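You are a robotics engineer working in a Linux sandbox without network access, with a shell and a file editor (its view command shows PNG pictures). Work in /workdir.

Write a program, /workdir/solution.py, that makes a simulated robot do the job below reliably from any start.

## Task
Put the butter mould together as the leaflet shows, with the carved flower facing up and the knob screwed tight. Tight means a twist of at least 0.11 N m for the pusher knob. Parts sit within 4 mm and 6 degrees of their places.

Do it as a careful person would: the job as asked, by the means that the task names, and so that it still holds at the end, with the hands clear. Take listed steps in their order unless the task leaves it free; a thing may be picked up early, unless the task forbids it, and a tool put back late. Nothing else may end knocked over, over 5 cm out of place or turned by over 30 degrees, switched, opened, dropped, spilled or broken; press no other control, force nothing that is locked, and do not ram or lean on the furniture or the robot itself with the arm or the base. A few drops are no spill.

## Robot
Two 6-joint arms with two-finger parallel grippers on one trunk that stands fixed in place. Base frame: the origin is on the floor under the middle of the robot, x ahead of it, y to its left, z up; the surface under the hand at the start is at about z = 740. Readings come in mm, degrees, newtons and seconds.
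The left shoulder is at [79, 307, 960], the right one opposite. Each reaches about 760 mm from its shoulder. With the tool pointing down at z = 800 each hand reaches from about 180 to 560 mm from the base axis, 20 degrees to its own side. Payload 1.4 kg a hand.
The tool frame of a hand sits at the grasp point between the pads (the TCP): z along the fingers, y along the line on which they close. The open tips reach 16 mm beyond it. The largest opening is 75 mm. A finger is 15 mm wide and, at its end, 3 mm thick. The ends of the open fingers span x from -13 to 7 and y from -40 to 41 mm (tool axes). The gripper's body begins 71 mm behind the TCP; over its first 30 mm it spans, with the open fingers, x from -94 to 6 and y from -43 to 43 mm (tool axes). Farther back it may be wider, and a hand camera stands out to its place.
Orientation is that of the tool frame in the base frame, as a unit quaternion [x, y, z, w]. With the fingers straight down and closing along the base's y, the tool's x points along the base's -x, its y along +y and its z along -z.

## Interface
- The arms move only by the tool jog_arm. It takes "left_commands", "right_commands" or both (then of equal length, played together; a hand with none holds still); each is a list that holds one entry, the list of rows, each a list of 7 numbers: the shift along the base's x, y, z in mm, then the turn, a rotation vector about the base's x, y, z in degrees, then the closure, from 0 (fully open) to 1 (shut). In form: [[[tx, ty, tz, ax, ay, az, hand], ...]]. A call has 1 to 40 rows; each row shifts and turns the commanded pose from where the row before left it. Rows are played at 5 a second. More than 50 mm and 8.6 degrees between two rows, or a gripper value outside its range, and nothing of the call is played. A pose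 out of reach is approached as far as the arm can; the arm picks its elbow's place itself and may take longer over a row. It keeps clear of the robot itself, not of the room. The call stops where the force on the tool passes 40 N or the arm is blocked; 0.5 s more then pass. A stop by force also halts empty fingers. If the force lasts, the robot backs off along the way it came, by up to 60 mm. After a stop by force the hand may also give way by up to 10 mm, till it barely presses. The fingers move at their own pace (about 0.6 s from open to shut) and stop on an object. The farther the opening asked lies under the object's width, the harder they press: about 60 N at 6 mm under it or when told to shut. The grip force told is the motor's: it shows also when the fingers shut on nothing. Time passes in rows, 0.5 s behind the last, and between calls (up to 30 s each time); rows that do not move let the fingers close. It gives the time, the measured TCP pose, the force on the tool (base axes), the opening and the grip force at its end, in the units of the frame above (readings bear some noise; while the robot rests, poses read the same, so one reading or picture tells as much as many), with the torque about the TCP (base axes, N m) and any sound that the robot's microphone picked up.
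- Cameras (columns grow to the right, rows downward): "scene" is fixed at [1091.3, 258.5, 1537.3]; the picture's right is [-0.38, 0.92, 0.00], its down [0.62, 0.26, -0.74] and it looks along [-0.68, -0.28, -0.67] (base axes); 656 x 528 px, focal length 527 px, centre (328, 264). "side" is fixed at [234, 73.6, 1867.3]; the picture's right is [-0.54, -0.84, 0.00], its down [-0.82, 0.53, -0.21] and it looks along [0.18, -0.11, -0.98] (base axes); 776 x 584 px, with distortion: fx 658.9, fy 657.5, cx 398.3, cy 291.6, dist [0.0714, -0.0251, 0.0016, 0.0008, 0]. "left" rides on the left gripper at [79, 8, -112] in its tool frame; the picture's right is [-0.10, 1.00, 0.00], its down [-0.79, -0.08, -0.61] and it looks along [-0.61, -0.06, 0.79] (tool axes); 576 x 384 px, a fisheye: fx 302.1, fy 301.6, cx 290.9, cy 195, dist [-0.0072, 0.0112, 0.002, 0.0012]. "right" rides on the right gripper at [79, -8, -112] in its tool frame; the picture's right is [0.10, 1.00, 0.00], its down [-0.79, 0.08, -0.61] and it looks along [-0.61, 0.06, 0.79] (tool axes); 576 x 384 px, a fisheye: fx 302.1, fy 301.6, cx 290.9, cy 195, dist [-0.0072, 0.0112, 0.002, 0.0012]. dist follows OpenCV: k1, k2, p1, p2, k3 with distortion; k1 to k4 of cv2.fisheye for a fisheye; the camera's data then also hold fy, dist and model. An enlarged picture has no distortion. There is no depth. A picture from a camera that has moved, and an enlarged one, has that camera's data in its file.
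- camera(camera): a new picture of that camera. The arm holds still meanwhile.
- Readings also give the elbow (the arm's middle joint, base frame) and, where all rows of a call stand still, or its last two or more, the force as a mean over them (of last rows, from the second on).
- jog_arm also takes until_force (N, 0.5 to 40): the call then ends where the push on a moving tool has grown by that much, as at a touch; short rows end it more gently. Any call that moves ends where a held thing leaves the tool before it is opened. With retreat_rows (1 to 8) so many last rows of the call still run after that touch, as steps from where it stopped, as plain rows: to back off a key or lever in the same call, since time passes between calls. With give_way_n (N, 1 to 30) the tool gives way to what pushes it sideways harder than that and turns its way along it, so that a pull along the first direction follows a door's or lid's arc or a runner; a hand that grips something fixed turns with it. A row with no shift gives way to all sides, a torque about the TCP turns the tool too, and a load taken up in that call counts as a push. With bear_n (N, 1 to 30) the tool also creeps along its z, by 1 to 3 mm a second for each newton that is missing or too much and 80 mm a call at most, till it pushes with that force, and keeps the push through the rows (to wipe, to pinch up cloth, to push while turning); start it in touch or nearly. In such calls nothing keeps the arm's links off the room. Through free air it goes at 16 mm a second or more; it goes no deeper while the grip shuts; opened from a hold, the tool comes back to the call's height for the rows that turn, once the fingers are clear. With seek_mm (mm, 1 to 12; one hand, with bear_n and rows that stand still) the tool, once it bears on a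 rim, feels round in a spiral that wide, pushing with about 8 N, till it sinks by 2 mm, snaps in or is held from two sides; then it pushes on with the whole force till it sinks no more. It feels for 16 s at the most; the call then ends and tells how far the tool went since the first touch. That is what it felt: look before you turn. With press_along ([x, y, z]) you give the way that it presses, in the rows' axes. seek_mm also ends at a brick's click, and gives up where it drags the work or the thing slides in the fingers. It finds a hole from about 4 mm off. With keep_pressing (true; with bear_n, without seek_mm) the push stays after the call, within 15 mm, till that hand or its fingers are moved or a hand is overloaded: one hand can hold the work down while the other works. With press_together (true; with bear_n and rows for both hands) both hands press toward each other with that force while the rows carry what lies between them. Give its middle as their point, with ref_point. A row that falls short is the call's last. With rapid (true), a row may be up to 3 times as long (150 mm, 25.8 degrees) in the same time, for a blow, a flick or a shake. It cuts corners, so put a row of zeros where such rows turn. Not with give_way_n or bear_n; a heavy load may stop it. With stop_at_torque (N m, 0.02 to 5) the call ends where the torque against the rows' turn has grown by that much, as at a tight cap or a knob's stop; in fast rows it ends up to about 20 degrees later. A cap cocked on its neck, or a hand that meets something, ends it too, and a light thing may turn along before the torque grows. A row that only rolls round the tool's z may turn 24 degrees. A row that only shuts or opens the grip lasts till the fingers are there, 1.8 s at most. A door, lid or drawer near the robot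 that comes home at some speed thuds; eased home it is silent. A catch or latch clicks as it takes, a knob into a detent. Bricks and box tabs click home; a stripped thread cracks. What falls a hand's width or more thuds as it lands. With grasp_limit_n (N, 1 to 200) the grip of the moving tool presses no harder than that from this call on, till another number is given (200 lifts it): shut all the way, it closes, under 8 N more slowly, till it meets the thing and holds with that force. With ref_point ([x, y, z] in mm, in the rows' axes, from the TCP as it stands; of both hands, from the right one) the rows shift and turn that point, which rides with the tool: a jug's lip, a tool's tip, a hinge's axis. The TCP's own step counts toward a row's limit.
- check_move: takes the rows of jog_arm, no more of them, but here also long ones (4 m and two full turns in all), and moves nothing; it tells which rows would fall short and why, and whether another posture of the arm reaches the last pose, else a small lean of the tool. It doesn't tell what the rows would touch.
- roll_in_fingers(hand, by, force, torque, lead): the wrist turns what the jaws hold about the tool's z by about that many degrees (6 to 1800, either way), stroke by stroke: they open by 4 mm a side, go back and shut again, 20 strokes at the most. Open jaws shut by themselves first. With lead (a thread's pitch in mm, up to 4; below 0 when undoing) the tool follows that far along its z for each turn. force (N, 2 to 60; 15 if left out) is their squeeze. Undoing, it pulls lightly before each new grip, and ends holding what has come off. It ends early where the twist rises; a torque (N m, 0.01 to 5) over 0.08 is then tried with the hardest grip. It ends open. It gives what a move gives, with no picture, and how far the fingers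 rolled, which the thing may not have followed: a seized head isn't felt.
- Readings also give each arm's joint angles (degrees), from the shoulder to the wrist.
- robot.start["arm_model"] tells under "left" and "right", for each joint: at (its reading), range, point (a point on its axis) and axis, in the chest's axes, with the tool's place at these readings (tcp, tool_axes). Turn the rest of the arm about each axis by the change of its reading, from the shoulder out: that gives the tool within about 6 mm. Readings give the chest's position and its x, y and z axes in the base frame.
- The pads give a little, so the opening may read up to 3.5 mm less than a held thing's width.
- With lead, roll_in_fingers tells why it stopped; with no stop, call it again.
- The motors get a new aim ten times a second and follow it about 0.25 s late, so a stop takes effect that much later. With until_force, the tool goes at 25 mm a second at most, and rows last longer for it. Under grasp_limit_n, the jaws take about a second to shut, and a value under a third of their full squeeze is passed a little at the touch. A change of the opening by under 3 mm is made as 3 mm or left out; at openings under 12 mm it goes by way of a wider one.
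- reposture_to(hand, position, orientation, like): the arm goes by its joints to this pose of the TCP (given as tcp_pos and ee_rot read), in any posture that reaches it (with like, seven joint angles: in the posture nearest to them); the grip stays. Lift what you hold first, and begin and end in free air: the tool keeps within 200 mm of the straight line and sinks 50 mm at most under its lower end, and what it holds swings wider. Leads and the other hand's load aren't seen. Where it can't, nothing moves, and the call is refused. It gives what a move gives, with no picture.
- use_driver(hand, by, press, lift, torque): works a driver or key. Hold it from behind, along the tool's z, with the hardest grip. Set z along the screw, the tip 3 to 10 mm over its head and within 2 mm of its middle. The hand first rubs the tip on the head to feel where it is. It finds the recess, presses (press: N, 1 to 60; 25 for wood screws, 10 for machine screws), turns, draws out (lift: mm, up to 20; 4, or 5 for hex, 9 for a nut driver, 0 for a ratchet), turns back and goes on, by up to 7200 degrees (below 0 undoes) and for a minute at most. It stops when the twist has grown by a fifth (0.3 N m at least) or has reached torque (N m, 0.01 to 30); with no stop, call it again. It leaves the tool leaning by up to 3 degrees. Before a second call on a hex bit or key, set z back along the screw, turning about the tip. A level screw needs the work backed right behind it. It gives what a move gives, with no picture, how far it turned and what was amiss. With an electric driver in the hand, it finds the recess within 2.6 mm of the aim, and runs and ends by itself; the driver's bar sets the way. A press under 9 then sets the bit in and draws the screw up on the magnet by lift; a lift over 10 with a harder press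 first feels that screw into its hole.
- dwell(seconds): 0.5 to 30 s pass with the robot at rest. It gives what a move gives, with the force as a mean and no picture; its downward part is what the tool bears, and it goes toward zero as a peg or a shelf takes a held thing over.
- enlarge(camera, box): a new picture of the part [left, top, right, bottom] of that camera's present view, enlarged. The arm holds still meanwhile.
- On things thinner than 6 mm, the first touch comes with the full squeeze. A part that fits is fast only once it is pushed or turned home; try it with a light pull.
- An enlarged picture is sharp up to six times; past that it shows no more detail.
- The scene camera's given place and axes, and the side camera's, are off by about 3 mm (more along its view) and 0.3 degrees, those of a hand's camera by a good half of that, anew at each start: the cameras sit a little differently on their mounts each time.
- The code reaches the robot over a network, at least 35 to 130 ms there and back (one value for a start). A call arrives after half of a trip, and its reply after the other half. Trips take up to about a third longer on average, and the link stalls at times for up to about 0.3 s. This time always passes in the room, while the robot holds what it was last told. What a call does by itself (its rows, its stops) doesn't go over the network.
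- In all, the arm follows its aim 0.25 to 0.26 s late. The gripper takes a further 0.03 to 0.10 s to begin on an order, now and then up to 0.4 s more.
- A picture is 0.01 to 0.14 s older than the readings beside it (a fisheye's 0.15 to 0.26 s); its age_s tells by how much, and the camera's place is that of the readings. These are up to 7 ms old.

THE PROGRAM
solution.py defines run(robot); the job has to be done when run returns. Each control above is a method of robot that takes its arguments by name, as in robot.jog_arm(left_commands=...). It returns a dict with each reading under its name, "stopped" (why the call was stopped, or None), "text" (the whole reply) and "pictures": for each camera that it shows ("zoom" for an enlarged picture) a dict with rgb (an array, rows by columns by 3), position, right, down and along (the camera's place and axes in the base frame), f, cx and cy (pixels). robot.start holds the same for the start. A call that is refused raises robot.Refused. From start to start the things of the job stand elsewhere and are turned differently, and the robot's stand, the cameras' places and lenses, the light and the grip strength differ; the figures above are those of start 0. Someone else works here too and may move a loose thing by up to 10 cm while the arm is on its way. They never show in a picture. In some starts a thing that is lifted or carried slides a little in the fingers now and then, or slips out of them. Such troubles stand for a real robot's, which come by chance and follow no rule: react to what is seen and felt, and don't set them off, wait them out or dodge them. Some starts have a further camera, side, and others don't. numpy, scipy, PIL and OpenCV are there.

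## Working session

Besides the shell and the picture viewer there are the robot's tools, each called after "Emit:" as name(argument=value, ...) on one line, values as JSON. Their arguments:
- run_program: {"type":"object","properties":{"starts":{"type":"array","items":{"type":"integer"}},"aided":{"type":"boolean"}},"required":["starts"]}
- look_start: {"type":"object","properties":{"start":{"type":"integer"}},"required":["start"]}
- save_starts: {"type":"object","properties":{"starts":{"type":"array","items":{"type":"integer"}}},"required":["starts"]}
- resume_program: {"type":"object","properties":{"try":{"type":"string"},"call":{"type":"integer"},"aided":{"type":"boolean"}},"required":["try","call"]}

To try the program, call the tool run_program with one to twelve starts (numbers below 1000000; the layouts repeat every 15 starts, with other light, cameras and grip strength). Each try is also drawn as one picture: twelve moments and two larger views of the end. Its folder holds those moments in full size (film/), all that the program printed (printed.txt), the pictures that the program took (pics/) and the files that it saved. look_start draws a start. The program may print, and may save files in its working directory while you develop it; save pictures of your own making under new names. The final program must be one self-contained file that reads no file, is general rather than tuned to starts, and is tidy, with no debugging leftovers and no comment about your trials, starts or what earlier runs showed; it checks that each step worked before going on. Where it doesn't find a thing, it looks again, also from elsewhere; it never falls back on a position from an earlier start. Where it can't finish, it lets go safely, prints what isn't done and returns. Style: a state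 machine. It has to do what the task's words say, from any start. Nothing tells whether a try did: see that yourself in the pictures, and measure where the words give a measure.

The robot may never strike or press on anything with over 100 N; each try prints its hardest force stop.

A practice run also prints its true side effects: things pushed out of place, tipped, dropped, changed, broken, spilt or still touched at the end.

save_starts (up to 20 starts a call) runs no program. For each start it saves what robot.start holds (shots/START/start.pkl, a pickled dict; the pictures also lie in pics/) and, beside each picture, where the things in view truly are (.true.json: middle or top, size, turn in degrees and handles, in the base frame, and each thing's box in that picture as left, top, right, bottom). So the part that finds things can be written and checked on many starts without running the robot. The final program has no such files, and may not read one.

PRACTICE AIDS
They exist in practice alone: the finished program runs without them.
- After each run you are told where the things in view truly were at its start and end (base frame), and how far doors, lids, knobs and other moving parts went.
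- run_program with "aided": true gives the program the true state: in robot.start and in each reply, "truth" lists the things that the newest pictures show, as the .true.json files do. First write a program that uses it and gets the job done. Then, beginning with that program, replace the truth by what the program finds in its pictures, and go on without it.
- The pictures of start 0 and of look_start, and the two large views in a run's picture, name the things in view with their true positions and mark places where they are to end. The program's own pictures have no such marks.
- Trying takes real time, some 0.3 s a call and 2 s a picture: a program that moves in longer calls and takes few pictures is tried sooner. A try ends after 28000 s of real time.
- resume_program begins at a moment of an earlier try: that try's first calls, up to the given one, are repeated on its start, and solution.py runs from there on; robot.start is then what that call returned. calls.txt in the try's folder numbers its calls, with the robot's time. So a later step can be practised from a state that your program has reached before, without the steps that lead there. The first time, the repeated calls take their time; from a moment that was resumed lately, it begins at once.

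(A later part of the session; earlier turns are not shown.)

```bash
cd /workdir; cat src/a_geom.py src/b_kin.py src/c_shapes.py src/d_parts.py
```

```text
from collections import Counter
from contextlib import suppress
from functools import cached_property
from itertools import islice, product, takewhile

import cv2
import numpy as np
from scipy.optimize import linprog
from scipy.spatial import ConvexHull
from scipy.spatial.transform import Rotation


# ---------------------------------------------------------------- rigid motions (mm, degrees)

def vec(*values):
    return np.array(values, float)


def unit(v):
    return v / np.maximum(np.linalg.norm(v, axis=-1, keepdims=True), 1e-12)


def rot(degrees):
    """Rotation matrix of a rotation vector."""
    return cv2.Rodrigues(np.radians(np.asarray(degrees, float)))[0]


def turn_of(R):
    """Rotation vector of a rotation matrix."""
    return np.degrees(Rotation.from_matrix(R).as_rotvec())


def frame(p=(0, 0, 0), R=None):
    T = np.eye(4)
    T[:3, 3] = p
    if R is not None:
        T[:3, :3] = R
    return T


def flat(x, y, z, yaw=0.0):
    return frame((x, y, z), rot((0, 0, yaw)))


def spin(rx, ry, rz):
    return frame(R=rot((rx, ry, rz)))


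def inv(T):
    return frame(-T[:3, :3].T @ T[:3, 3], T[:3, :3].T)


def apply(T, points):
    return np.asarray(points, float) @ T[:3, :3].T + T[:3, 3]


def raised(T, dz):
    return frame((0, 0, dz)) @ T


def nudged(T, step):
    """T shifted by step[:3] and turned about its own origin by step[3:], in the parent's axes."""
    return frame(T[:3, 3] + step[:3], rot(step[3:]) @ T[:3, :3])


def offset(A, B):
    """The step that nudges B into A."""
    return np.r_[A[:3, 3] - B[:3, 3], turn_of(A[:3, :3] @ B[:3, :3].T)]


def straight(A, B, pace):
    """Poses on the straight way from A to B, about pace mm apart."""
    way = offset(B, A)
    count = int(np.ceil(max(np.linalg.norm(way[:3]), 5 * np.linalg.norm(way[3:]), 1e-9) / pace))
    return [nudged(A, way * (k + 1) / count) for k in range(count)]


def yaw_of(T):
    return np.degrees(np.arctan2(T[1, 0], T[0, 0]))


def tilt_of(T):
    return np.degrees(np.arccos(np.clip(T[2, 2], -1, 1)))


def wrap(angle, period=360.0):
    return (angle + period / 2) % period - period / 2


DOWN = spin(0, 180, 0)


# ---------------------------------------------------------------- arm kinematics

class Linkage:
    """Closed-form kinematics of one arm: a swivel, three pitch joints, a yaw and a roll."""

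    def __init__(self, model, chest):
        keep = [0, 1, 3, 4, 5, 6]
        self.at = np.array(model['at'], float)[keep]
        self.range = np.array(model['range'], float)[keep]
        self.points = apply(chest, np.array(model['point'], float)[keep])
        self.axes = unit(np.array(model['axis'], float)[keep] @ chest[:3, :3].T)
        u, _, vt = np.linalg.svd(np.array(model['tool_axes'], float).T)
        self.tool = chest @ frame(model['tcp'], u @ vt)
        P, A = self.points, self.axes
        t = np.linalg.lstsq(np.c_[A[4], -A[5]], P[5] - P[4], rcond=None)[0]
        wrist = P[4] + t[0] * A[4]
        outward = np.cross(A[1], (0, 0, 1))
        self.foot = np.r_[P[0, :2], P[1, 2]]
        self.stub = (P[1] - P[0]) @ outward
        links = [P[2] - P[1], P[3] - P[2], wrist - P[3]]
        self.lengths = [np.linalg.norm(v) for v in links]
        self.bend = np.degrees(np.arctan2(links[1] @ outward, links[1][2])) - self.at[1] - self.at[2]
        self.wrist = apply(inv(self.tool), wrist)
        self.sense = np.sign(A[0, 2])

    def forward(self, q):
        """Tool pose, and each joint's point and axis, at these joint angles."""
        T = np.eye(4)
        points, axes = [], []
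        for p, a, change in zip(self.points, self.axes, q - self.at):
            points.append(apply(T, p))
            axes.append(T[:3, :3] @ a)
            R = rot(a * change)
            T = T @ frame(p - R @ p, R)
        return T @ self.tool, np.array(points), np.array(axes)

    def inverse(self, T):
        """Joint angles for a tool pose, and the degrees left to the nearest limit (below 0: unreachable)."""
        w = apply(T, self.wrist) - self.foot
        swivel = np.arctan2(w[1], w[0])
        outward, across = vec(np.cos(swivel), np.sin(swivel), 0), vec(-np.sin(swivel), np.cos(swivel), 0)
        z = T[:3, 2]
        pitch = np.arctan2(z @ outward, z[2]) % (2 * np.pi)
        yaw = np.arccos(np.clip(self.sense * z @ across, -1, 1))
        back = unit(np.cross(across, z))
        roll = np.arctan2(-(T[:3, 1] @ back), T[:3, 0] @ back)
        a, b, c = self.lengths
        r, h = w @ outward - self.stub - c * np.sin(pitch), w[2] - c * np.cos(pitch)
        span = np.hypot(r, h)
        elbow = np.arccos(np.clip((span ** 2 - a * a - b * b) / (2 * a * b), -1, 1))
        shoulder = np.arctan2(r, h) - np.arctan2(b * np.sin(elbow), a + b * np.cos(elbow))
        q = np.degrees([self.sense * swivel, shoulder, elbow, pitch - shoulder - elbow, yaw, self.sense * roll])
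        q[2] -= self.bend
        q[3] += self.bend
        room = min((q - self.range[:, 0]).min(), (self.range[:, 1] - q).min(), 0.5 * (a + b - span))
        return q, room


# ---------------------------------------------------------------- shapes

UP = vec(0, 0, 1)


class Solid:
    """A convex body."""

    def __init__(self, corners):
        self.corners = np.asarray(corners, float)
        planes = ConvexHull(self.corners).equations
        self.planes = planes[np.unique(planes.round(3), axis=0, return_index=True)[1]]
        self.middle = (self.corners.min(0) + self.corners.max(0)) / 2
        self.radius = np.linalg.norm(self.corners - self.middle, axis=1).max()

    def blocks(self, eye, points):
        """Which of the points this body hides from an eye outside it."""
        rays = points - eye
        share = np.clip(rays @ (self.middle - eye) / (rays * rays).sum(1), 0, 1)
        near = np.flatnonzero(np.linalg.norm(eye + rays * share[:, None] - self.middle, axis=1) < self.radius)
        hidden = np.zeros(len(points), bool)
        if len(near):
            start = self.planes[:, :3] @ eye + self.planes[:, 3]
            rate = rays[near] @ self.planes[:, :3].T
            t = -start / np.where(np.abs(rate) < 1e-9, 1e-9, rate)
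            enter = np.where(rate < 0, t, 0).max(1)
            leave = np.where(rate < 0, 1, t).min(1)
            hidden[near] = (enter > 0) & (enter < np.minimum(leave, 1))
        return hidden

    def distance(self, points):
        """A lower bound of each point's distance, below 0 inside."""
        return (points @ self.planes[:, :3].T + self.planes[:, 3]).max(1)


class Rod:
    """A row of balls along a line: a rough stand-in for an arm's link."""

    def __init__(self, a, b, girth):
        length = np.linalg.norm(b - a)
        self.centres, self.girth = np.linspace(a, b, 2 + int(length / girth)), girth
        self.middle, self.radius = (a + b) / 2, length / 2 + girth

    def blocks(self, eye, points):
        rays = points - eye
        share = np.clip(rays @ (self.centres - eye).T / (rays * rays).sum(1)[:, None], 0, 1)
        gaps = eye + rays[:, None] * share[..., None] - self.centres
        return (np.linalg.norm(gaps, axis=2) < self.girth).any(1)

    def distance(self, points):
        return np.linalg.norm(points[:, None] - self.centres, axis=2).min(1) - self.girth


def block(xs, ys, zs):
    return Solid([(x, y, z) for x in xs for y in ys for z in zs])


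def compass(count):
    angles = np.arange(count) * 2 * np.pi / count
    return np.c_[np.cos(angles), np.sin(angles), np.zeros(count)]


class Shape:
    """What a thing looks like (edges, outlines of turned parts, face colours) and the room it takes."""

    PITCH = 3.0

    def __init__(self):
        self.edges = np.zeros((0, 14))      # point, tangent, the two faces' normals, rounding, weight
        self.turned = np.zeros((0, 7))      # axis x, axis y, radius, z, outward and upward normal, weight
        self.skin = np.zeros((0, 6))        # point, normal
        self.solids = []

    def _edge(self, points, tangents, first, second, rounding, weight):
        columns = [np.broadcast_to(c, (len(points), 3)) for c in (points, tangents, first, second)]
        self.edges = np.vstack([self.edges, np.c_[tuple(columns + [np.tile((rounding, weight), (len(points), 1))])]])

    def line(self, a, b, first, second, rounding=0.0, weight=1.0):
        length = np.linalg.norm(b - a)
        margin = min(1.0 + rounding, length / 2) / length
        shares = np.linspace(margin, 1 - margin, max(2, round(length / self.PITCH)))
        self._edge(a + shares[:, None] * (b - a), unit(b - a), first, second, rounding, weight)

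    def ring(self, centre, radii, normal=UP, yaw=0.0, count=16, weight=1.0):
        """An ellipse on a level face: a hole's mouth or a carving."""
        c, R = compass(count), rot((0, 0, yaw))
        tangents = unit(np.c_[-c[:, 1] * radii[0], c[:, 0] * radii[1], c[:, 2]]) @ R.T
        self._edge(centre + (c * (*radii, 0)) @ R.T, tangents, normal, normal, 0.0, weight)

    def prism(self, outline, height, rounding=0.0):
        """Edges of an upright prism with an anticlockwise outline."""
        corners = np.c_[np.array(outline, float), np.zeros(len(outline))]
        normals = np.cross(unit(np.roll(corners, -1, 0) - corners), UP)
        for k, (a, n) in enumerate(zip(corners, normals)):
            b, before = corners[(k + 1) % len(corners)], normals[k - 1]
            self.line(a + height * UP, b + height * UP, UP, n, rounding)
            self.line(a, b, -UP, n, rounding, 0.5)
            if np.cross(before, n)[2] > 0:
                self.line(a, a + height * UP, before, n, rounding)

    def slab(self, length, width, height, rounding=0.0):
        x, y = length / 2, width / 2
        self.prism([(-x, -y), (x, -y), (x, y), (-x, y)], height, rounding)
        self.filled((-x, x), (-y, y), (0, height))

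    def bevelled_slab(self, length, width, height, bevel):
        half, corners = vec(length, width, 0) / 2, []
        for out in compass(4).round():
            along = np.cross(UP, out) * (half - bevel)
            faces = [-UP, unit(out - UP), out, unit(out + UP), UP]
            for k, (inset, z) in enumerate([(bevel, 0), (0, bevel), (0, height - bevel), (bevel, height)]):
                middle = out * (half - inset) + z * UP
                corners += [middle - along, middle + along]
                self.line(*corners[-2:], *faces[k:k + 2], 0.01, 1.0 if k > 1 else 0.5)
        self.filled((-half[0], half[0]), (-half[1], half[1]), (0, height))
        self.solids[-1] = Solid(corners)

    def filled(self, xs, ys, zs):
        self.solids.append(block(xs, ys, zs))
        spans = np.array([xs, ys, zs], float)
        ticks = [np.linspace(lo + 2, hi - 2, max(2, round((hi - lo) / 9))) for lo, hi in spans]
        for axis in range(3):
            for end in (0, 1):
                grid = [spans[axis, end:end + 1] if k == axis else ticks[k] for k in range(3)]
                points = np.stack(np.meshgrid(*grid), -1).reshape(-1, 3)
                normals = np.tile(np.eye(3)[axis] * (2 * end - 1), (len(points), 1))
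                self.skin = np.vstack([self.skin, np.c_[points, normals]])

    def lathe(self, x, y, profile, rims=(), bends=(), weight=1.0, wooden=True):
        """A convex turned body. profile: (radius, z) going up; rims and bends: its sharp and its soft corners."""
        profile = np.array(profile, float)
        steps = np.diff(profile, axis=0)
        normals = unit(np.c_[steps[:, 1], -steps[:, 0]])
        for start, step, normal in zip(profile, steps, normals):
            count = max(1, round(np.linalg.norm(step) / self.PITCH))
            for share in (np.arange(count) + 0.5) / count:
                self.turned = np.vstack([self.turned, (x, y, *(start + share * step), *normal, weight)])
        normals = np.vstack([(0, -1), normals, (0, 1)])
        for k in (*rims, *bends):
            radius, z = profile[k]
            c = compass(max(14, round(2.5 * radius)))
            faces = [c * normals[j, 0] + UP * normals[j, 1] for j in (k, k + 1)]
            self._edge((x, y, z) + radius * c, np.cross(UP, c), *faces, 0.01 * (k in bends), weight * (1.0 if k else 0.5))
        c = compass(12)
        self.solids.append(Solid(np.vstack([(x, y, z) + radius * c for radius, z in profile])))
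        if wooden:
            for (radius, z), (out, up) in zip((profile[1:] + profile[:-1]) / 2, normals[1:-1]):
                self.skin = np.vstack([self.skin, np.c_[(x, y, z) + radius * c, c * out + UP * up]])
            self.skin = np.vstack([self.skin, np.c_[(x, y, profile[-1, 1]) + 0.7 * profile[-1, 0] * c, 0 * c + UP]])

    def contour(self, eye):
        """The edge points that face the eye: places, tangents, weights and places just off the surface."""
        e = self.edges
        place, tangent, first, second = e[:, 0:3], e[:, 3:6], e[:, 6:9], e[:, 9:12]
        sight = unit(eye - place)
        a, b = (first * sight).sum(1), (second * sight).sum(1)
        between = unit(first + second)
        grazing = unit(np.cross(tangent, sight))
        grazing *= np.sign((grazing * between).sum(1))[:, None]
        crease = np.minimum(a, b) > 0
        facing = np.where(crease[:, None], between, grazing)
        place = place + e[:, 12:13] * (facing - first - second)
        weight = e[:, 13] * np.where(crease & (e[:, 12] > 0), 0.3, 1.0)
        weight = weight * (np.linalg.norm(np.cross(tangent, sight), axis=1) > 0.15)
        seen = (np.maximum(a, b) > 0.02) & (weight > 0)
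        found = [(place[seen], tangent[seen], weight[seen], (e[:, 0:3] + 0.3 * between)[seen])]
        t = self.turned
        if len(t):
            away = eye[:2] - t[:, :2]
            cosine = (t[:, 4] * t[:, 2] - t[:, 5] * (eye[2] - t[:, 3])) / (t[:, 4] * np.hypot(*away.T) + 1e-9)
            ok = np.abs(cosine) < 0.97
            t, bearing, swing = t[ok], np.arctan2(away[ok, 1], away[ok, 0]), np.arccos(cosine[ok])
            for angle in (bearing - swing, bearing + swing):
                out = np.c_[np.cos(angle), np.sin(angle), 0 * angle]
                place = t[:, [0, 1, 3]] + t[:, 2:3] * out
                normal = out * t[:, 4:5] + UP * t[:, 5:6]
                found.append((place, unit(np.cross(normal, eye - place)), t[:, 6], place + 0.3 * normal))
        return [np.concatenate(column) for column in zip(*found)]


# ---------------------------------------------------------------- the mould's parts and the gripper

TABLE = 740.0
MAT = vec(295, 295, 9)
DECK, RIM, POST_TOP = 20.0, 80.0, 101.0     # heights of the base board, the mould's walls and its posts
LIGHT, DARK, GREEN = range(3)


class Kind:
    """One sort of part. Its frame has the origin in the middle of its underside and x along its length."""

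    def __init__(self, name, size, colour=LIGHT, period=180.0):
        self.name, self.size, self.colour = name, vec(*size), colour
        self.period = period                # it looks the same after this turn about z
        self.shape = Shape()
        self.seats = []                     # where parts of this kind belong, in the base board's frame
        self.entry = 0.0                    # how far over its seat it first meets what guides it
        self.slack = 1.0                    # how far off it may be there
        self.play = 0.5                     # how far off it may sit

    @cached_property
    def corners(self):
        return np.vstack([solid.corners for solid in self.shape.solids])

    @cached_property
    def points(self):
        return hull_points(self.shape.solids, 6.0)

    def twins(self, pose):
        """The poses in which the part looks the same."""
        return [pose @ spin(0, 0, yaw) for yaw in np.arange(0, 360, self.period or 30)]


def base_kind():
    kind = Kind('base board', (200, 120, POST_TOP))
    kind.shape.bevelled_slab(200, 120.2, DECK, 2.0)
    for x in (-1, 1):
        kind.shape.lathe(35 * x, 0, [(4, DECK), (4, 23.5), (2.6, 26)], rims=(0, 2))
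        for y in (-1, 1):
            kind.shape.lathe(80 * x, 36 * y, [(4, DECK), (4, 98.8), (2.6, 101.3)], rims=(0, 2))
    return kind


def plate_kind():
    kind = Kind('flower plate', (107, 53, 18))
    kind.shape.slab(*kind.size)
    kind.shape.ring(18 * UP, (3.75, 3.75), count=8)
    for k, way in enumerate(compass(8)):
        kind.shape.ring(18 * UP + 13.5 * way, (7.1, 3.2), yaw=45 * k, count=10)
    for x in (-1, 1):
        for y in (-1, 1):
            kind.shape.ring(vec(37 * x, 9 * y, 18), (11, 4), yaw=28 * x * y, count=14)
    kind.seats, kind.entry, kind.slack, kind.play = [flat(0, 0, DECK)], 6.0, 1.4, 0.8
    return kind


def side_kind():
    kind = Kind('side board', (188, 16, 60), period=360.0)
    near, far = 54.8, 68.3
    grooved = [(94, 8), (far, 8), (far, 3), (near, 3), (near, 8)]
    kind.shape.prism([(-94, -8), (94, -8)] + grooved + [(-x, y) for x, y in grooved[::-1]], 59.8, 0.5)
    kind.shape.filled((-94, 94), (-8, 3), (0, 60))
    for xs in ((-94, -far), (-near, near), (far, 94)):
        kind.shape.filled(xs, (3, 8), (0, 60))
    for x in (-80, 80):
        kind.shape.ring(vec(x, 0, 60), (4.55, 4.55))
    kind.seats, kind.entry = [flat(0, -36, DECK), flat(0, 36, DECK, 180)], POST_TOP - DECK
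    return kind


def end_kind():
    kind = Kind('end board', (65, 12, 60), colour=DARK)
    kind.shape.slab(64.4, 12.2, 59.5, 1.7)
    kind.seats, kind.entry, kind.slack = [flat(x, 0, DECK, 90) for x in (-61.5, 61.5)], RIM - DECK, 0.7
    return kind


def tie_kind():
    kind = Kind('tie bar', (104, 18, 14), colour=DARK)
    kind.shape.slab(103.8, 17.8, 13.8, 0.6)
    for x in (-36, 36):
        kind.shape.ring(vec(x, 0, 14), (4.6, 4.6))
    kind.seats, kind.entry = [flat(x, 0, RIM, 90) for x in (-80, 80)], POST_TOP - RIM
    return kind


def pusher_kind():
    kind = Kind('pusher', (107, 53, 72))
    kind.shape.slab(107.2, 53.2, 14.5, 1.5)
    kind.shape.lathe(0, 0, [(11, 14), (11, 61)], rims=(0, 1))
    kind.shape.lathe(0, 0, [(4, 61), (4, 70.8), (3, 71.8)], rims=(0, 2), wooden=False)
    kind.seats, kind.entry, kind.play = [flat(0, 0, 38)], RIM - 38, 1.3
    return kind


def knob_kind():
    kind = Kind('knob', (42, 42, 36), colour=DARK, period=0.0)
    kind.shape.lathe(0, 0, [(12, 0), (12, 13)], rims=(0,))
    kind.shape.lathe(0, 0, [(12, 13), (19.5, 16), (21, 20), (21, 29), (18, 34), (6, 36)], bends=(1, 2, 3, 4))
    kind.seats, kind.entry, kind.slack, kind.play = [flat(0, 0, 99.3)], 10.5, 0.7, 1.3
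    return kind


def mat_kind():
    kind = Kind('mat', MAT, colour=GREEN, period=90.0)
    kind.shape.slab(*MAT)
    return kind


BASE, PLATE, SIDE, END, TIE, PUSHER, KNOB, MATS = (
    make() for make in (base_kind, plate_kind, side_kind, end_kind, tie_kind, pusher_kind, knob_kind, mat_kind))
LEAFLET = [PLATE, SIDE, SIDE, END, END, TIE, TIE, PUSHER, KNOB]

WIDEST = 75.0
PAD = vec(-1, 0, 6)                         # the middle of the grip, in the tool frame
FINGER = [(16, -8, 3), (0, -20, 6), (-13, -30, 8.5), (-20, -36, 11.5), (-40, -58, 20), (-55, -96, 25), (-66, -96, 25)]
FINGER_FRONT = 7.0                          # FINGER: z, x of the back edge, thickness (tool frame)


def finger_shape(side):
    """The finger on the tool's +y or -y side, with its inner face at y = 0."""
    shape = Shape()
    levels = np.array([[(x, y, z) for x in (FINGER_FRONT, back) for y in (0, side * thick)]
                       for z, back, thick in FINGER], float)
    shape.solids = [Solid(np.vstack(pair)) for pair in zip(levels, levels[1:])]
    return shape


def palm_shape():
    shape = Shape()
    shape.solids = [block((-98, 8), (-43, 43), (-88, -64)), block((-98, -15), (-30, 30), (-140, -88)),
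                    block((-120, 32), (-60, 60), (-200, -140)), block((-15, 70), (-14, 14), (-130, -118)),
                    block((68, 102), (-25, 25), (-139, -105))]
    return shape


def hull_points(solids, pitch):
    """Points all over the surfaces of convex bodies, about pitch apart."""
    points = []
    for solid in solids:
        for a, b, c in solid.corners[ConvexHull(solid.corners).simplices]:
            n = int(np.ceil(2 * max(np.linalg.norm(v) for v in (b - a, c - b, a - c)) / pitch))
            i, j = np.nonzero(np.add.outer(np.arange(n + 1), np.arange(n + 1)) <= n)
            points.append(a + np.outer(i, b - a) / n + np.outer(j, c - a) / n)
    points = np.vstack([solid.corners for solid in solids] + points)
    first = np.unique(np.floor(points / pitch), axis=0, return_index=True)[1]
    return np.vstack([solid.corners for solid in solids] + [points[first]])


FINGERS = {side: finger_shape(side) for side in (-1, 1)}
PALM = palm_shape()
FINGER_POINTS = {side: hull_points(shape.solids, 5.0) for side, shape in FINGERS.items()}
PALM_POINTS = hull_points(PALM.solids, 14.0)


def hand_points(opening):
    """Points all over the gripper, in the tool frame."""
    return np.vstack([points + (0, side * opening / 2, 0) for side, points in FINGER_POINTS.items()] + [PALM_POINTS])
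```

```bash
cd /workdir; cat src/f_robot.py src/g_world.py src/h_find.py
```

```text
# ---------------------------------------------------------------- arms and cameras

def camera_pose(picture):
    u, _, vt = np.linalg.svd(np.c_[picture['right'], picture['down'], picture['along']])
    return frame(picture['position'], u @ vt)


class Arm:
    """One arm. Poses given to it are true ones; it keeps learning how its readings differ from the truth."""

    FRICTION = vec(0.03, 0.1, 0.08, 0.11, 0.13, 0.18)      # degrees by which each joint trails its command
    ERRORS = np.r_[[0.7, 0.8, 0.8, 1.5, 1.5, 2.0], [0.8] * 4, [1.5] * 3, [1.0] * 3, [2.0] * 3]
    PLAY = vec(0.9, 0.9, 0.9, 0.2, 0.2, 0.2)              # error that no posture explains
    JITTER = vec(0.4, 0.4, 0.4, 0.15, 0.15, 0.15)         # error that is new after every move

    def __init__(self, robot, name, belief):
        self.robot, self.name, self.belief = robot, name, belief
        start = robot.start
        self.linkage = Linkage(start['arm_model'][name], frame(start['chest position']))
        self.read = self.aim = self._reading(start)
        self.errors = belief.add(Numbers(len(self.ERRORS)), self.ERRORS)
        self.tool = belief.add(Node(self.read, shape=PALM), self.PLAY)
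        self.slopes = self._slopes(self.read)
        belief.derive(self.tool, self.PLAY, [(self.errors, self.slopes)])
        self.fingers = {side: Node(np.eye(4), self.tool, shape) for side, shape in FINGERS.items()}
        self.links = Node(np.eye(4), shape=Shape())
        self.trail = np.zeros(6)            # the way each joint last moved
        self.opening = WIDEST               # as ordered
        self.load = None
        self._follow(start)

    def _reading(self, reply):
        return frame(reply[self.name + '_tcp_pos'], Rotation.from_quat(reply[self.name + '_ee_rot']).as_matrix())

    def _slopes(self, read):
        """The tool's error for each of the arm's errors: joint offsets, joint sag, tool offsets and a shift."""
        T, points, axes = self.linkage.forward(self.linkage.inverse(read)[0])
        joints = np.c_[np.radians(np.cross(axes, T[:3, 3] - points)), axes].T
        weight = (np.cross(apply(T, (-44, 0, -110)) - points, -UP) * axes).sum(1) / 300
        return np.c_[joints, (joints * weight)[:, 1:5], np.kron(np.eye(2), T[:3, :3]), np.eye(6, 3)]

    def _follow(self, reply):
        """Carry the belief over to a new reading."""
        read = self._reading(reply)
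        slopes = self._slopes(read)
        way = offset(read, self.read)
        kept = np.exp(-np.linalg.norm(way[:3]) / 400 - np.linalg.norm(way[3:]) / 120)
        change = slopes - kept * self.slopes
        self.tool.value = nudged(read, kept * offset(self.tool.value, self.read) + change @ self.errors.value)
        self.belief.derive(self.tool, np.hypot(self.PLAY * np.sqrt(1 - kept ** 2), self.JITTER),
                           [(self.tool, kept * np.eye(6)), (self.errors, change)])
        self.read, self.slopes, self.reply = read, slopes, reply
        self.width, self.force = reply[self.name + '_width'], vec(*reply[self.name + '_force'])
        for side, finger in self.fingers.items():
            finger.value = frame((0, side * self.width / 2, 0))
        self.links.shape.solids = self.rods(self.joints())

    def rods(self, q):
        T, points, _ = self.linkage.forward(q)
        return [Rod(a, b, 50.0) for a, b in zip(points[1:], [*points[2:], apply(T, (-44, 0, -150))])]

    def joints(self):
        return self.linkage.inverse(self.read)[0]

    def reading_for(self, T):
        """What the arm would read with its tool truly at T."""
        way = offset(T, self.tool.value)
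        kept = np.exp(-np.linalg.norm(way[:3]) / 400 - np.linalg.norm(way[3:]) / 120)
        error = offset(self.tool.value, self.read)
        guess = nudged(T, -error)
        return nudged(T, -kept * error - (self._slopes(guess) - kept * self.slopes) @ self.errors.value)

    def room(self, T):
        """Degrees left to the nearest joint limit with the tool at T; roughly, where that is far from zero."""
        rough = self.linkage.inverse(T)[1]
        return self.linkage.inverse(self.reading_for(T))[1] if -12 < rough < 22 else rough

    def _row(self, step):
        return [*map(float, step), float(np.clip(1 - self.opening / WIDEST, 0, 1))]

    def jog(self, steps, **options):
        """Play steps of the commanded pose. Returns why the arm stopped short, if it did."""
        for first in range(0, len(steps), 40):
            rows = [self._row(step) for step in steps[first:first + 40]]
            reply = self.robot.jog_arm(**{self.name + '_commands': [rows]}, **options)
            self._follow(reply)
            if reply['stopped']:
                self.aim = self.read
                return reply['stopped']
        return None

    def glide(self, poses, strained=False, **options):
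        """Pass through true tool poses, one a row, making up for the joints' friction, and come to rest.

        strained: something has kept the tool from its last aim, so that the rows have to start from there.
        """
        q = self.joints()
        if not strained:
            self.aim = self.linkage.forward(q + self.FRICTION * self.trail)[0]
        steps = []
        for T in poses:
            goal = self.linkage.inverse(self.reading_for(T))[0]
            self.trail = np.where(np.abs(goal - q) > 0.02, np.sign(goal - q), self.trail)
            q, last = goal, self.aim
            self.aim = self.linkage.forward(q + self.FRICTION * self.trail)[0]
            step = offset(self.aim, last)
            pieces = int(np.ceil(max(np.linalg.norm(step[:3]) / 48, np.linalg.norm(step[3:]) / 8.4, 1e-9)))
            steps += [step / pieces] * pieces
        return self.jog(steps + [np.zeros(6)] * 2, **options)

    def set_fingers(self, opening, squeeze=200):
        self.opening = opening
        return self.jog([np.zeros(6)] * (4 if squeeze > 60 else 7), grasp_limit_n=squeeze)


class Camera:
    """A fixed camera, or one that rides on an arm."""

    WOBBLE = vec(0.1, 0.1, 0.1, 0.01, 0.01, 0.01)         # error that is new in every picture

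    def __init__(self, robot, name, belief, arm=None):
        self.robot, self.name, self.arm = robot, name, arm
        self.lens = robot.start['pictures'][name]
        pose = camera_pose(self.lens)
        if arm:
            self.node = belief.add(Node(inv(arm.read) @ pose, arm.tool), [1.8] * 3 + [0.25] * 3)
        else:
            self.node = belief.add(Node(pose), [3.5] * 3 + [0.35] * 3)

    def pixels(self, slopes):
        """Where rays (x / z, y / z) lie in the plain picture."""
        lens = self.lens
        K = np.array([[lens['f'], 0, lens['cx']], [0, lens.get('fy', lens['f']), lens['cy']], [0, 0, 1]], float)
        rays, still = np.c_[slopes, np.ones(len(slopes))], np.zeros(3)
        if lens.get('model') == 'fisheye':
            return cv2.fisheye.projectPoints(rays[None], still, still, K, np.array(lens['dist'], float))[0][0]
        return cv2.projectPoints(rays, still, still, K, np.array(lens.get('dist', np.zeros(5)), float))[0][:, 0]

    def box(self, points):
        """The part of the plain picture whose enlargement shows the points; None if they are out of view."""
        x = apply(inv(self.node.pose), points)
        slopes = np.clip(x[:, :2] / np.maximum(x[:, 2:], 1.0), -1.3, 1.3)
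        low, high = slopes.min(0), slopes.max(0)
        size = vec(*self.lens['rgb'].shape[1::-1])
        if self.arm:
            # The enlargement is the square round the box: a flat box gives a better hold on its height.
            middle = np.clip((low + high) / 2, (-0.9, -0.6), (0.9, 0.6))
            half = np.clip(np.maximum(high - middle, middle - low).max() * 1.08, 0.2, 1.1)
            (left, row), (right, other_row) = self.pixels(middle + [(-half, 0), (half, 0)])
            corners = np.array([(left, (row + other_row) / 2 - 8), (right, (row + other_row) / 2 + 8)])
        else:
            uv = self.pixels(slopes)
            low, high = np.maximum(uv.min(0), 0), np.minimum(uv.max(0), size)
            if (high - low).min() < 8:
                return None
            half = size * np.clip(((high - low + 8) / size).max(), 1 / 6, 1) / 2
            middle = np.clip((low + high) / 2, half, size - half)
            corners = np.array([middle - half, middle + half])
        corners = np.clip(np.round(corners), 0, size).astype(int)
        return corners.ravel().tolist() if (corners[1] - corners[0]).min() >= 8 else None

    def view(self, points):
        box = self.box(points)
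        if box is None:
            return None
        return View(self.robot.enlarge(camera=self.name, box=box)['pictures']['zoom'], self.node)


# ---------------------------------------------------------------- what is where

class Thing(Node):
    """A part or a mat. Its parent is a tool while it is held, and the base board once it is fitted."""

    def __init__(self, kind):
        super().__init__(np.eye(4), shape=kind.shape)
        self.kind = kind
        self.found = False

    def box(self, margin=0.0):
        """Corners of the box round it, in the base frame."""
        x, y, z = self.kind.size
        x, y = x / 2 + margin, y / 2 + margin
        return apply(self.pose, [(a, b, c) for a in (-x, x) for b in (-y, y) for c in (-margin, z + margin)])


def fixture(pose, *solids):
    node = Node(pose, shape=Shape())
    node.shape.solids = list(solids)
    return node


def gap(points, nodes, limit=40.0):
    """The distance from the points to the nearest of the nodes' solids, up to a limit."""
    low, high = points.min(0), points.max(0)
    for node in nodes:
        pose, own = node.pose, None
        for solid in node.shape.solids:
            middle = apply(pose, solid.middle)
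            if np.linalg.norm(middle - np.clip(middle, low, high)) < solid.radius + limit:
                own = apply(inv(pose), points) if own is None else own
                near = own[((own - solid.middle) ** 2).sum(1) < (solid.radius + limit) ** 2]
                limit = min(limit, solid.distance(near).min(initial=limit))
    return limit


class World:
    """The robot's picture of itself and of the things on the table."""

    RESTING = vec(6, 6, 0.2, 0.1, 0.1, 5)                 # doubts about a thing that lies flat,
    LEANING = vec(6, 6, 4, 4, 4, 5)                       # one that may lean on an edge,
    GRIPPED = vec(2, 0.3, 2, 0.8, 2.5, 0.8)               # and one in the fingers (tool axes)
    SLIPPED = vec(6, 0.5, 6, 1, 5, 1)
    NUDGED = vec(10, 10, 0.3, 0.3, 0.3, 5)
    RAISED = vec(2, 2, 8, 3, 3, 2)

    def __init__(self, robot):
        self.robot, self.belief = robot, Belief()
        self.arms = [Arm(robot, name, self.belief) for name in ('right', 'left')]
        for arm in self.arms:
            arm.camera = Camera(robot, arm.name, self.belief, arm)
        self.fixed_cameras = [Camera(robot, name, self.belief) for name in ('scene', 'side')
                              if name in robot.start['pictures']]
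        self.stock = [self.belief.add(Thing(kind), [0] * 6) for kind in (BASE, MATS, MATS, *LEAFLET)]
        self.base = self.stock[0]
        self.fixtures = [fixture(np.eye(4), block((-100, 158), (-450, 450), (TABLE, TABLE + 135)))]

    @property
    def things(self):
        return [thing for thing in self.stock if (self.base if thing.parent is self.base else thing).found]

    @property
    def missing(self):
        return [thing for thing in self.stock if not thing.found]

    def of_kind(self, kind):
        return [thing for thing in self.things if thing.kind is kind]

    def lacking(self, kind):
        return next((thing for thing in self.missing if thing.kind is kind), None)

    def family(self, root):
        return [root] + [thing for thing in self.stock if thing.parent is root]

    def attach(self, thing, parent, doubt, pose=None):
        """Give a thing a new parent (None: the table), and start afresh with its pose."""
        pose = thing.pose if pose is None else pose
        thing.parent, thing.value, thing.found = parent, inv(parent.pose) @ pose if parent else pose, True
        self.belief.derive(thing, doubt)

    def install(self, part, pose):
        """Count a part as fitted at this pose in the base board's frame."""
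        self.attach(part, self.base, vec(part.kind.play, part.kind.play, 0.5, 0.4, 0.4, 0.5), self.base.pose @ pose)

    def lose(self, thing):
        self.attach(thing, None, [0] * 6)
        thing.found = False

    def bedded(self, kind, pose):
        """How a thing with this face down comes to rest here, on the table or a mat: its pose and the doubts."""
        if kind is MATS:
            return flat(*pose[:2, 3], TABLE, yaw_of(pose)), np.zeros(6)
        points = apply(pose, kind.points)
        middle, floor = (points.min(0) + points.max(0)) / 2, points[:, 2].min()
        foot = points[points[:, 2] < floor + 0.5]
        probes = np.vstack([middle, foot])
        mats = self.of_kind(MATS)
        depths = np.max([(MAT[:2] / 2 - np.abs(apply(inv(mat.pose), probes)[:, :2])).min(1) for mat in mats]
                        + [np.full(len(probes), -99.0)], axis=0)
        if depths[0] > 12:
            return raised(pose, TABLE + MAT[2] - floor), self.RESTING
        if depths.max() < -8:
            return raised(pose, TABLE - floor), self.RESTING if len(mats) == 2 else self.LEANING
        rows = np.c_[foot[:, :2] - middle[:2], np.ones(len(foot))]
        a, b, c = linprog([0, 0, 1], -rows, -MAT[2] * (depths[1:] > 0), bounds=[(-0.3, 0.3)] * 2 + [(0, None)]).x
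        tipped = frame((*middle[:2], TABLE + c), rot(np.degrees([b, -a, 0])))
        return tipped @ frame((-middle[0], -middle[1], -floor)) @ pose, self.LEANING

    def lay(self, thing, pose, camera=None):
        """Let a thing rest at about this pose. If a camera showed it there, it shares that camera's error."""
        pose, doubt = self.bedded(thing.kind, pose)
        self.attach(thing, None, doubt, pose)
        if camera:
            ray = pose[:3, 3] - camera.pose[:3, 3]
            ways = np.c_[np.eye(2), -ray[:2] / ray[2]]
            terms = [(node, np.eye(6, 2) @ node.leverage(pose[:3, 3], ways)) for node in camera.lineage()]
            self.belief.derive(thing, doubt, terms)

    def mat_row(self):
        """A frame between the two mats, x pointing away from the robot, and how far they reach to either side."""
        right, left = sorted((mat.pose[:3, 3] for mat in self.of_kind(MATS)), key=lambda p: p[1])
        way = left - right
        return flat(*(left + right) / 2, np.degrees(np.arctan2(-way[0], way[1]))), (np.linalg.norm(way) + MAT[0]) / 2

    def covers(self):
        robot = [node for arm in self.arms for node in (arm.tool, arm.links, *arm.fingers.values())]
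        return self.things + self.fixtures + robot

    def swivel(self, part, degrees):
        """The doubt about a held part that may have turned by so much between the pads."""
        return degrees * np.r_[np.radians(np.cross((0, 1, 0), part.value[:3, 3] - PAD)), 0, 1, 0][:, None]

    def strays(self, thing):
        """Where else a thing may have got to unnoticed: (pose in its parent's frame, doubt, handicap)."""
        if thing.parent is None:
            return [(thing.value, self.NUDGED, 0.05)] + [(thing.value @ spin(0, 0, 180), self.NUDGED, 0.08)] * (thing.kind is SIDE)
        if thing.parent is self.base:
            return [(thing.value, self.RAISED, 0.05)]
        turned = [frame(PAD) @ spin(0, angle, 0) @ frame(-PAD) @ thing.value for angle in (-10, -4.5, 4.5, 10)]
        return [(thing.value, self.GRIPPED, 0.04), (thing.value, self.SLIPPED, 0.1),
                *((pose, self.swivel(thing, 2.5), 0.04) for pose in turned)]

    def standard(self, thing):
        """The least support at which a fit is trusted. The growing mould has many faint edges, and no look-alikes."""
        return 0.45 if len(self.family(thing)) > 1 else 0.57

    def lock(self, views, root, strays=(), leniency=0.0):
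        """Fit a thing, with all that is fitted on it, to views. A fit that falls short of the standard is dropped.

        Returns its support (None if the thing is hidden), and how many views agree, less one if it has strayed.
        """
        belief, nodes = self.belief, self.family(root)
        for view in views:
            view.covers = self.covers()
        views = [view for view in views if sum(trace.weights.sum() for trace in traces_of(view, nodes)) >= 14]
        if not views:
            return None, 0
        before, results = belief.save(), []
        for pose, doubt, handicap in [(root.value, np.zeros(6), 0.0), *strays]:
            belief.restore(before)
            belief.loosen(root, doubt)
            root.value = pose
            prior = belief.save()
            for hints in product(*(seek(belief, traces_of(view, nodes))[:4 - len(views)] or [[]] for view in views)):
                penalty = 0.0015 * fit(belief, views, nodes, sum(hints, [])) ** 2
                scores = np.array([support(traces_of(view, nodes)) for view in views]) - penalty
                results.append((scores.mean() - handicap, scores, handicap > 0, belief.save()))
                belief.restore(prior)
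        _, scores, strayed, after = max(results, key=lambda result: result[0])
        score, least = scores.mean() if strayed else scores.max(), self.standard(root)
        belief.restore(after if score >= least - leniency else before)
        return score, (scores >= least - 0.05).sum() - strayed

    def exposure(self, camera, thing):
        """How many edge points of a thing, with all that is fitted on it, are in a camera's sight."""
        eye, points = camera.node.pose[:3, 3], []
        for node in self.family(thing):
            points.append(apply(node.pose, node.shape.contour(apply(inv(node.pose), eye))[3]))
        return (~hidden(eye, np.vstack(points), self.covers())).sum()

    def look(self, arm, things, points=None, views=1):
        """Look at things with an arm's camera (if any), then with the fixed ones, till so many views agree on each.

        Returns the things that didn't show where they should.
        """
        points = np.vstack([thing.box(8) for thing in things]) if points is None else points
        exposures = {camera: [self.exposure(camera, thing) for thing in things] for camera in self.fixed_cameras}
        cameras = [camera for camera in self.fixed_cameras if max(exposures[camera]) >= 14]
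        cameras = ([arm.camera] if arm else []) + sorted(cameras, key=lambda camera: -min(exposures[camera]))
        for camera in cameras:
            self.belief.loosen(camera.node, camera.WOBBLE)
        before, taken, unseen = self.belief.save(), [], things
        for camera in cameras:
            taken += filter(None, [camera.view(points)])
            if len(taken) >= views or camera is cameras[-1]:
                self.belief.restore(before)
                scores, agreeing = zip(*(self.lock(taken, thing, self.strays(thing)) for thing in things))
                unseen = [thing for thing, score in zip(things, scores) if (score or 0) < self.standard(thing)]
                if not unseen and min(agreeing) >= views:
                    break
        return unseen


class Finder:
    """Searches pictures for the things that are missing."""

    LEAD = 0.22                             # least score in a sweep that is worth a try

    def __init__(self, world):
        self.world = world
        self.figures = {kind: Figure([(kind, np.eye(4))]) for kind in {thing.kind for thing in world.stock}}

    def looks(self, thing):
        """The figure to search for, and how it lies. The mould is sought within a quarter turn of how it stood."""
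        if thing is not self.world.base:
            return self.figures[thing.kind], np.eye(4)
        fitted = [(part.kind, part.value) for part in self.world.family(thing)[1:]]
        return Figure([(BASE, np.eye(4)), *fitted]), spin(0, 0, yaw_of(thing.value) - 90)

    def sweep(self, view, low, high):
        return Sweep(view, low, high, {thing.kind: self.looks(thing) for thing in self.world.missing})

    def candidates(self, thing, sweep):
        """A sweep's best places for the thing: (score, how it lies, its place as the camera has it)."""
        kind = thing.kind
        for score, pose in sweep.leads[kind]:
            if score > self.LEAD:
                for flip in (0, 180) if kind is SIDE else (0,):
                    yield score, pose @ spin(0, 0, flip), apply(inv(sweep.camera_pose), pose[:3, 3])

    def lay(self, thing, pose, sighted, view):
        """Lay a thing where the camera's ray to it meets its bed."""
        eye = view.camera.pose[:3, 3]
        ray = apply(view.camera.pose, sighted) - eye
        height = pose[2, 3]
        for _ in range(2):
            placed = frame(eye + ray * (height - eye[2]) / ray[2], pose[:3, :3])
            height = self.world.bedded(thing.kind, placed)[0][2, 3]
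        self.world.lay(thing, placed, view.camera)

    def plausible(self, thing):
        """Whether it lies near the mats, and inside nothing else."""
        world = self.world
        if len(world.of_kind(MATS)) == 2:
            row, reach = world.mat_row()
            x, y, _ = apply(inv(row), thing.pose[:3, 3])
            if x > MAT[0] / 2 + 60 or abs(y) > reach + 60:
                return False
        others = [other for other in world.things if other not in world.family(thing) and other.kind is not MATS]
        return gap(apply(thing.pose, thing.shape.skin[:, :3] - 4 * thing.shape.skin[:, 3:]), others, 1.0) >= 0

    @staticmethod
    def tint(view, thing):
        """How well the colours in the picture suit the thing."""
        points = apply(thing.pose, thing.shape.skin[:, :3] + 0.5 * thing.shape.skin[:, 3:])
        uv = view.project(points)[0]
        shown = view.inside(uv)
        shown[shown] = ~view.hidden(points[shown], thing)
        return sample(view.colours, uv[shown])[:, thing.kind.colour].mean() if shown.any() else 0.0

    def merit(self, thing, views):
        """Fit a thing to the views. Returns how well they bear it out."""
        world, scores = self.world, []
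        for view in views:
            score = world.lock([view], thing, leniency=0.07)[0] if self.plausible(thing) else None
            if score is not None:
                shown = max(trace.share for trace in traces_of(view, world.family(thing)))
                scores.append(score * (0.6 + 0.4 * self.tint(view, thing)) * min(1.0, 0.5 + shown))
            if max(scores, default=0) < world.standard(thing) - 0.17:
                return 0.0
        return (max(scores) + np.mean(scores)) / 2 if self.plausible(thing) else 0.0

    def attempt(self, thing, lead, views, least):
        """The merit of a thing at a lead; it counts as found there if that is enough."""
        before = self.world.belief.save()
        self.lay(thing, *lead, views[0])
        merit = self.merit(thing, views)
        if merit < least:
            self.world.belief.restore(before)
            thing.found = False
        return merit

    def find_mats(self, sweeps):
        world = self.world
        for mat in [thing for thing in world.missing if thing.kind is MATS]:
            leads = [(score, pose, sighted, sweep.view) for sweep in sweeps
                     for score, pose, sighted in self.candidates(mat, sweep) if score > 0.38 and
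                     all(np.linalg.norm(offset(pose, other.pose)[:2]) > MAT[0] for other in world.of_kind(MATS))]
            if leads:
                self.lay(mat, *max(leads, key=lambda lead: lead[0])[1:])

    def search(self, sweeps):
        """Find what can be found in these sweeps: the mats first, as the rest may lie on them."""
        world, tried = self.world, []
        self.find_mats(sweeps)
        queues = [(kind, sweep, self.candidates(thing, sweep)) for sweep in sweeps
                  for kind, thing in {thing.kind: thing for thing in world.missing if thing.kind is not MATS}.items()]
        for _ in range(4):
            for kind, sweep, queue in queues:
                for _, *lead in islice(queue, 4) if world.lacking(kind) else ():
                    views = [sweep.view] + [other.view for other in sweeps if other.view.camera is not sweep.view.camera
                                            and other.covers(lead[0][:2, 3])][:1]
                    tried.append((self.attempt(world.lacking(kind), lead, views, np.inf), kind, lead, views))
            while tried:
                merit, kind, lead, views = tried.pop(np.argmax([entry[0] for entry in tried]))
                thing = world.lacking(kind)
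                if thing and merit > world.standard(thing) - 0.1:
                    self.attempt(thing, lead, views, world.standard(thing))
```

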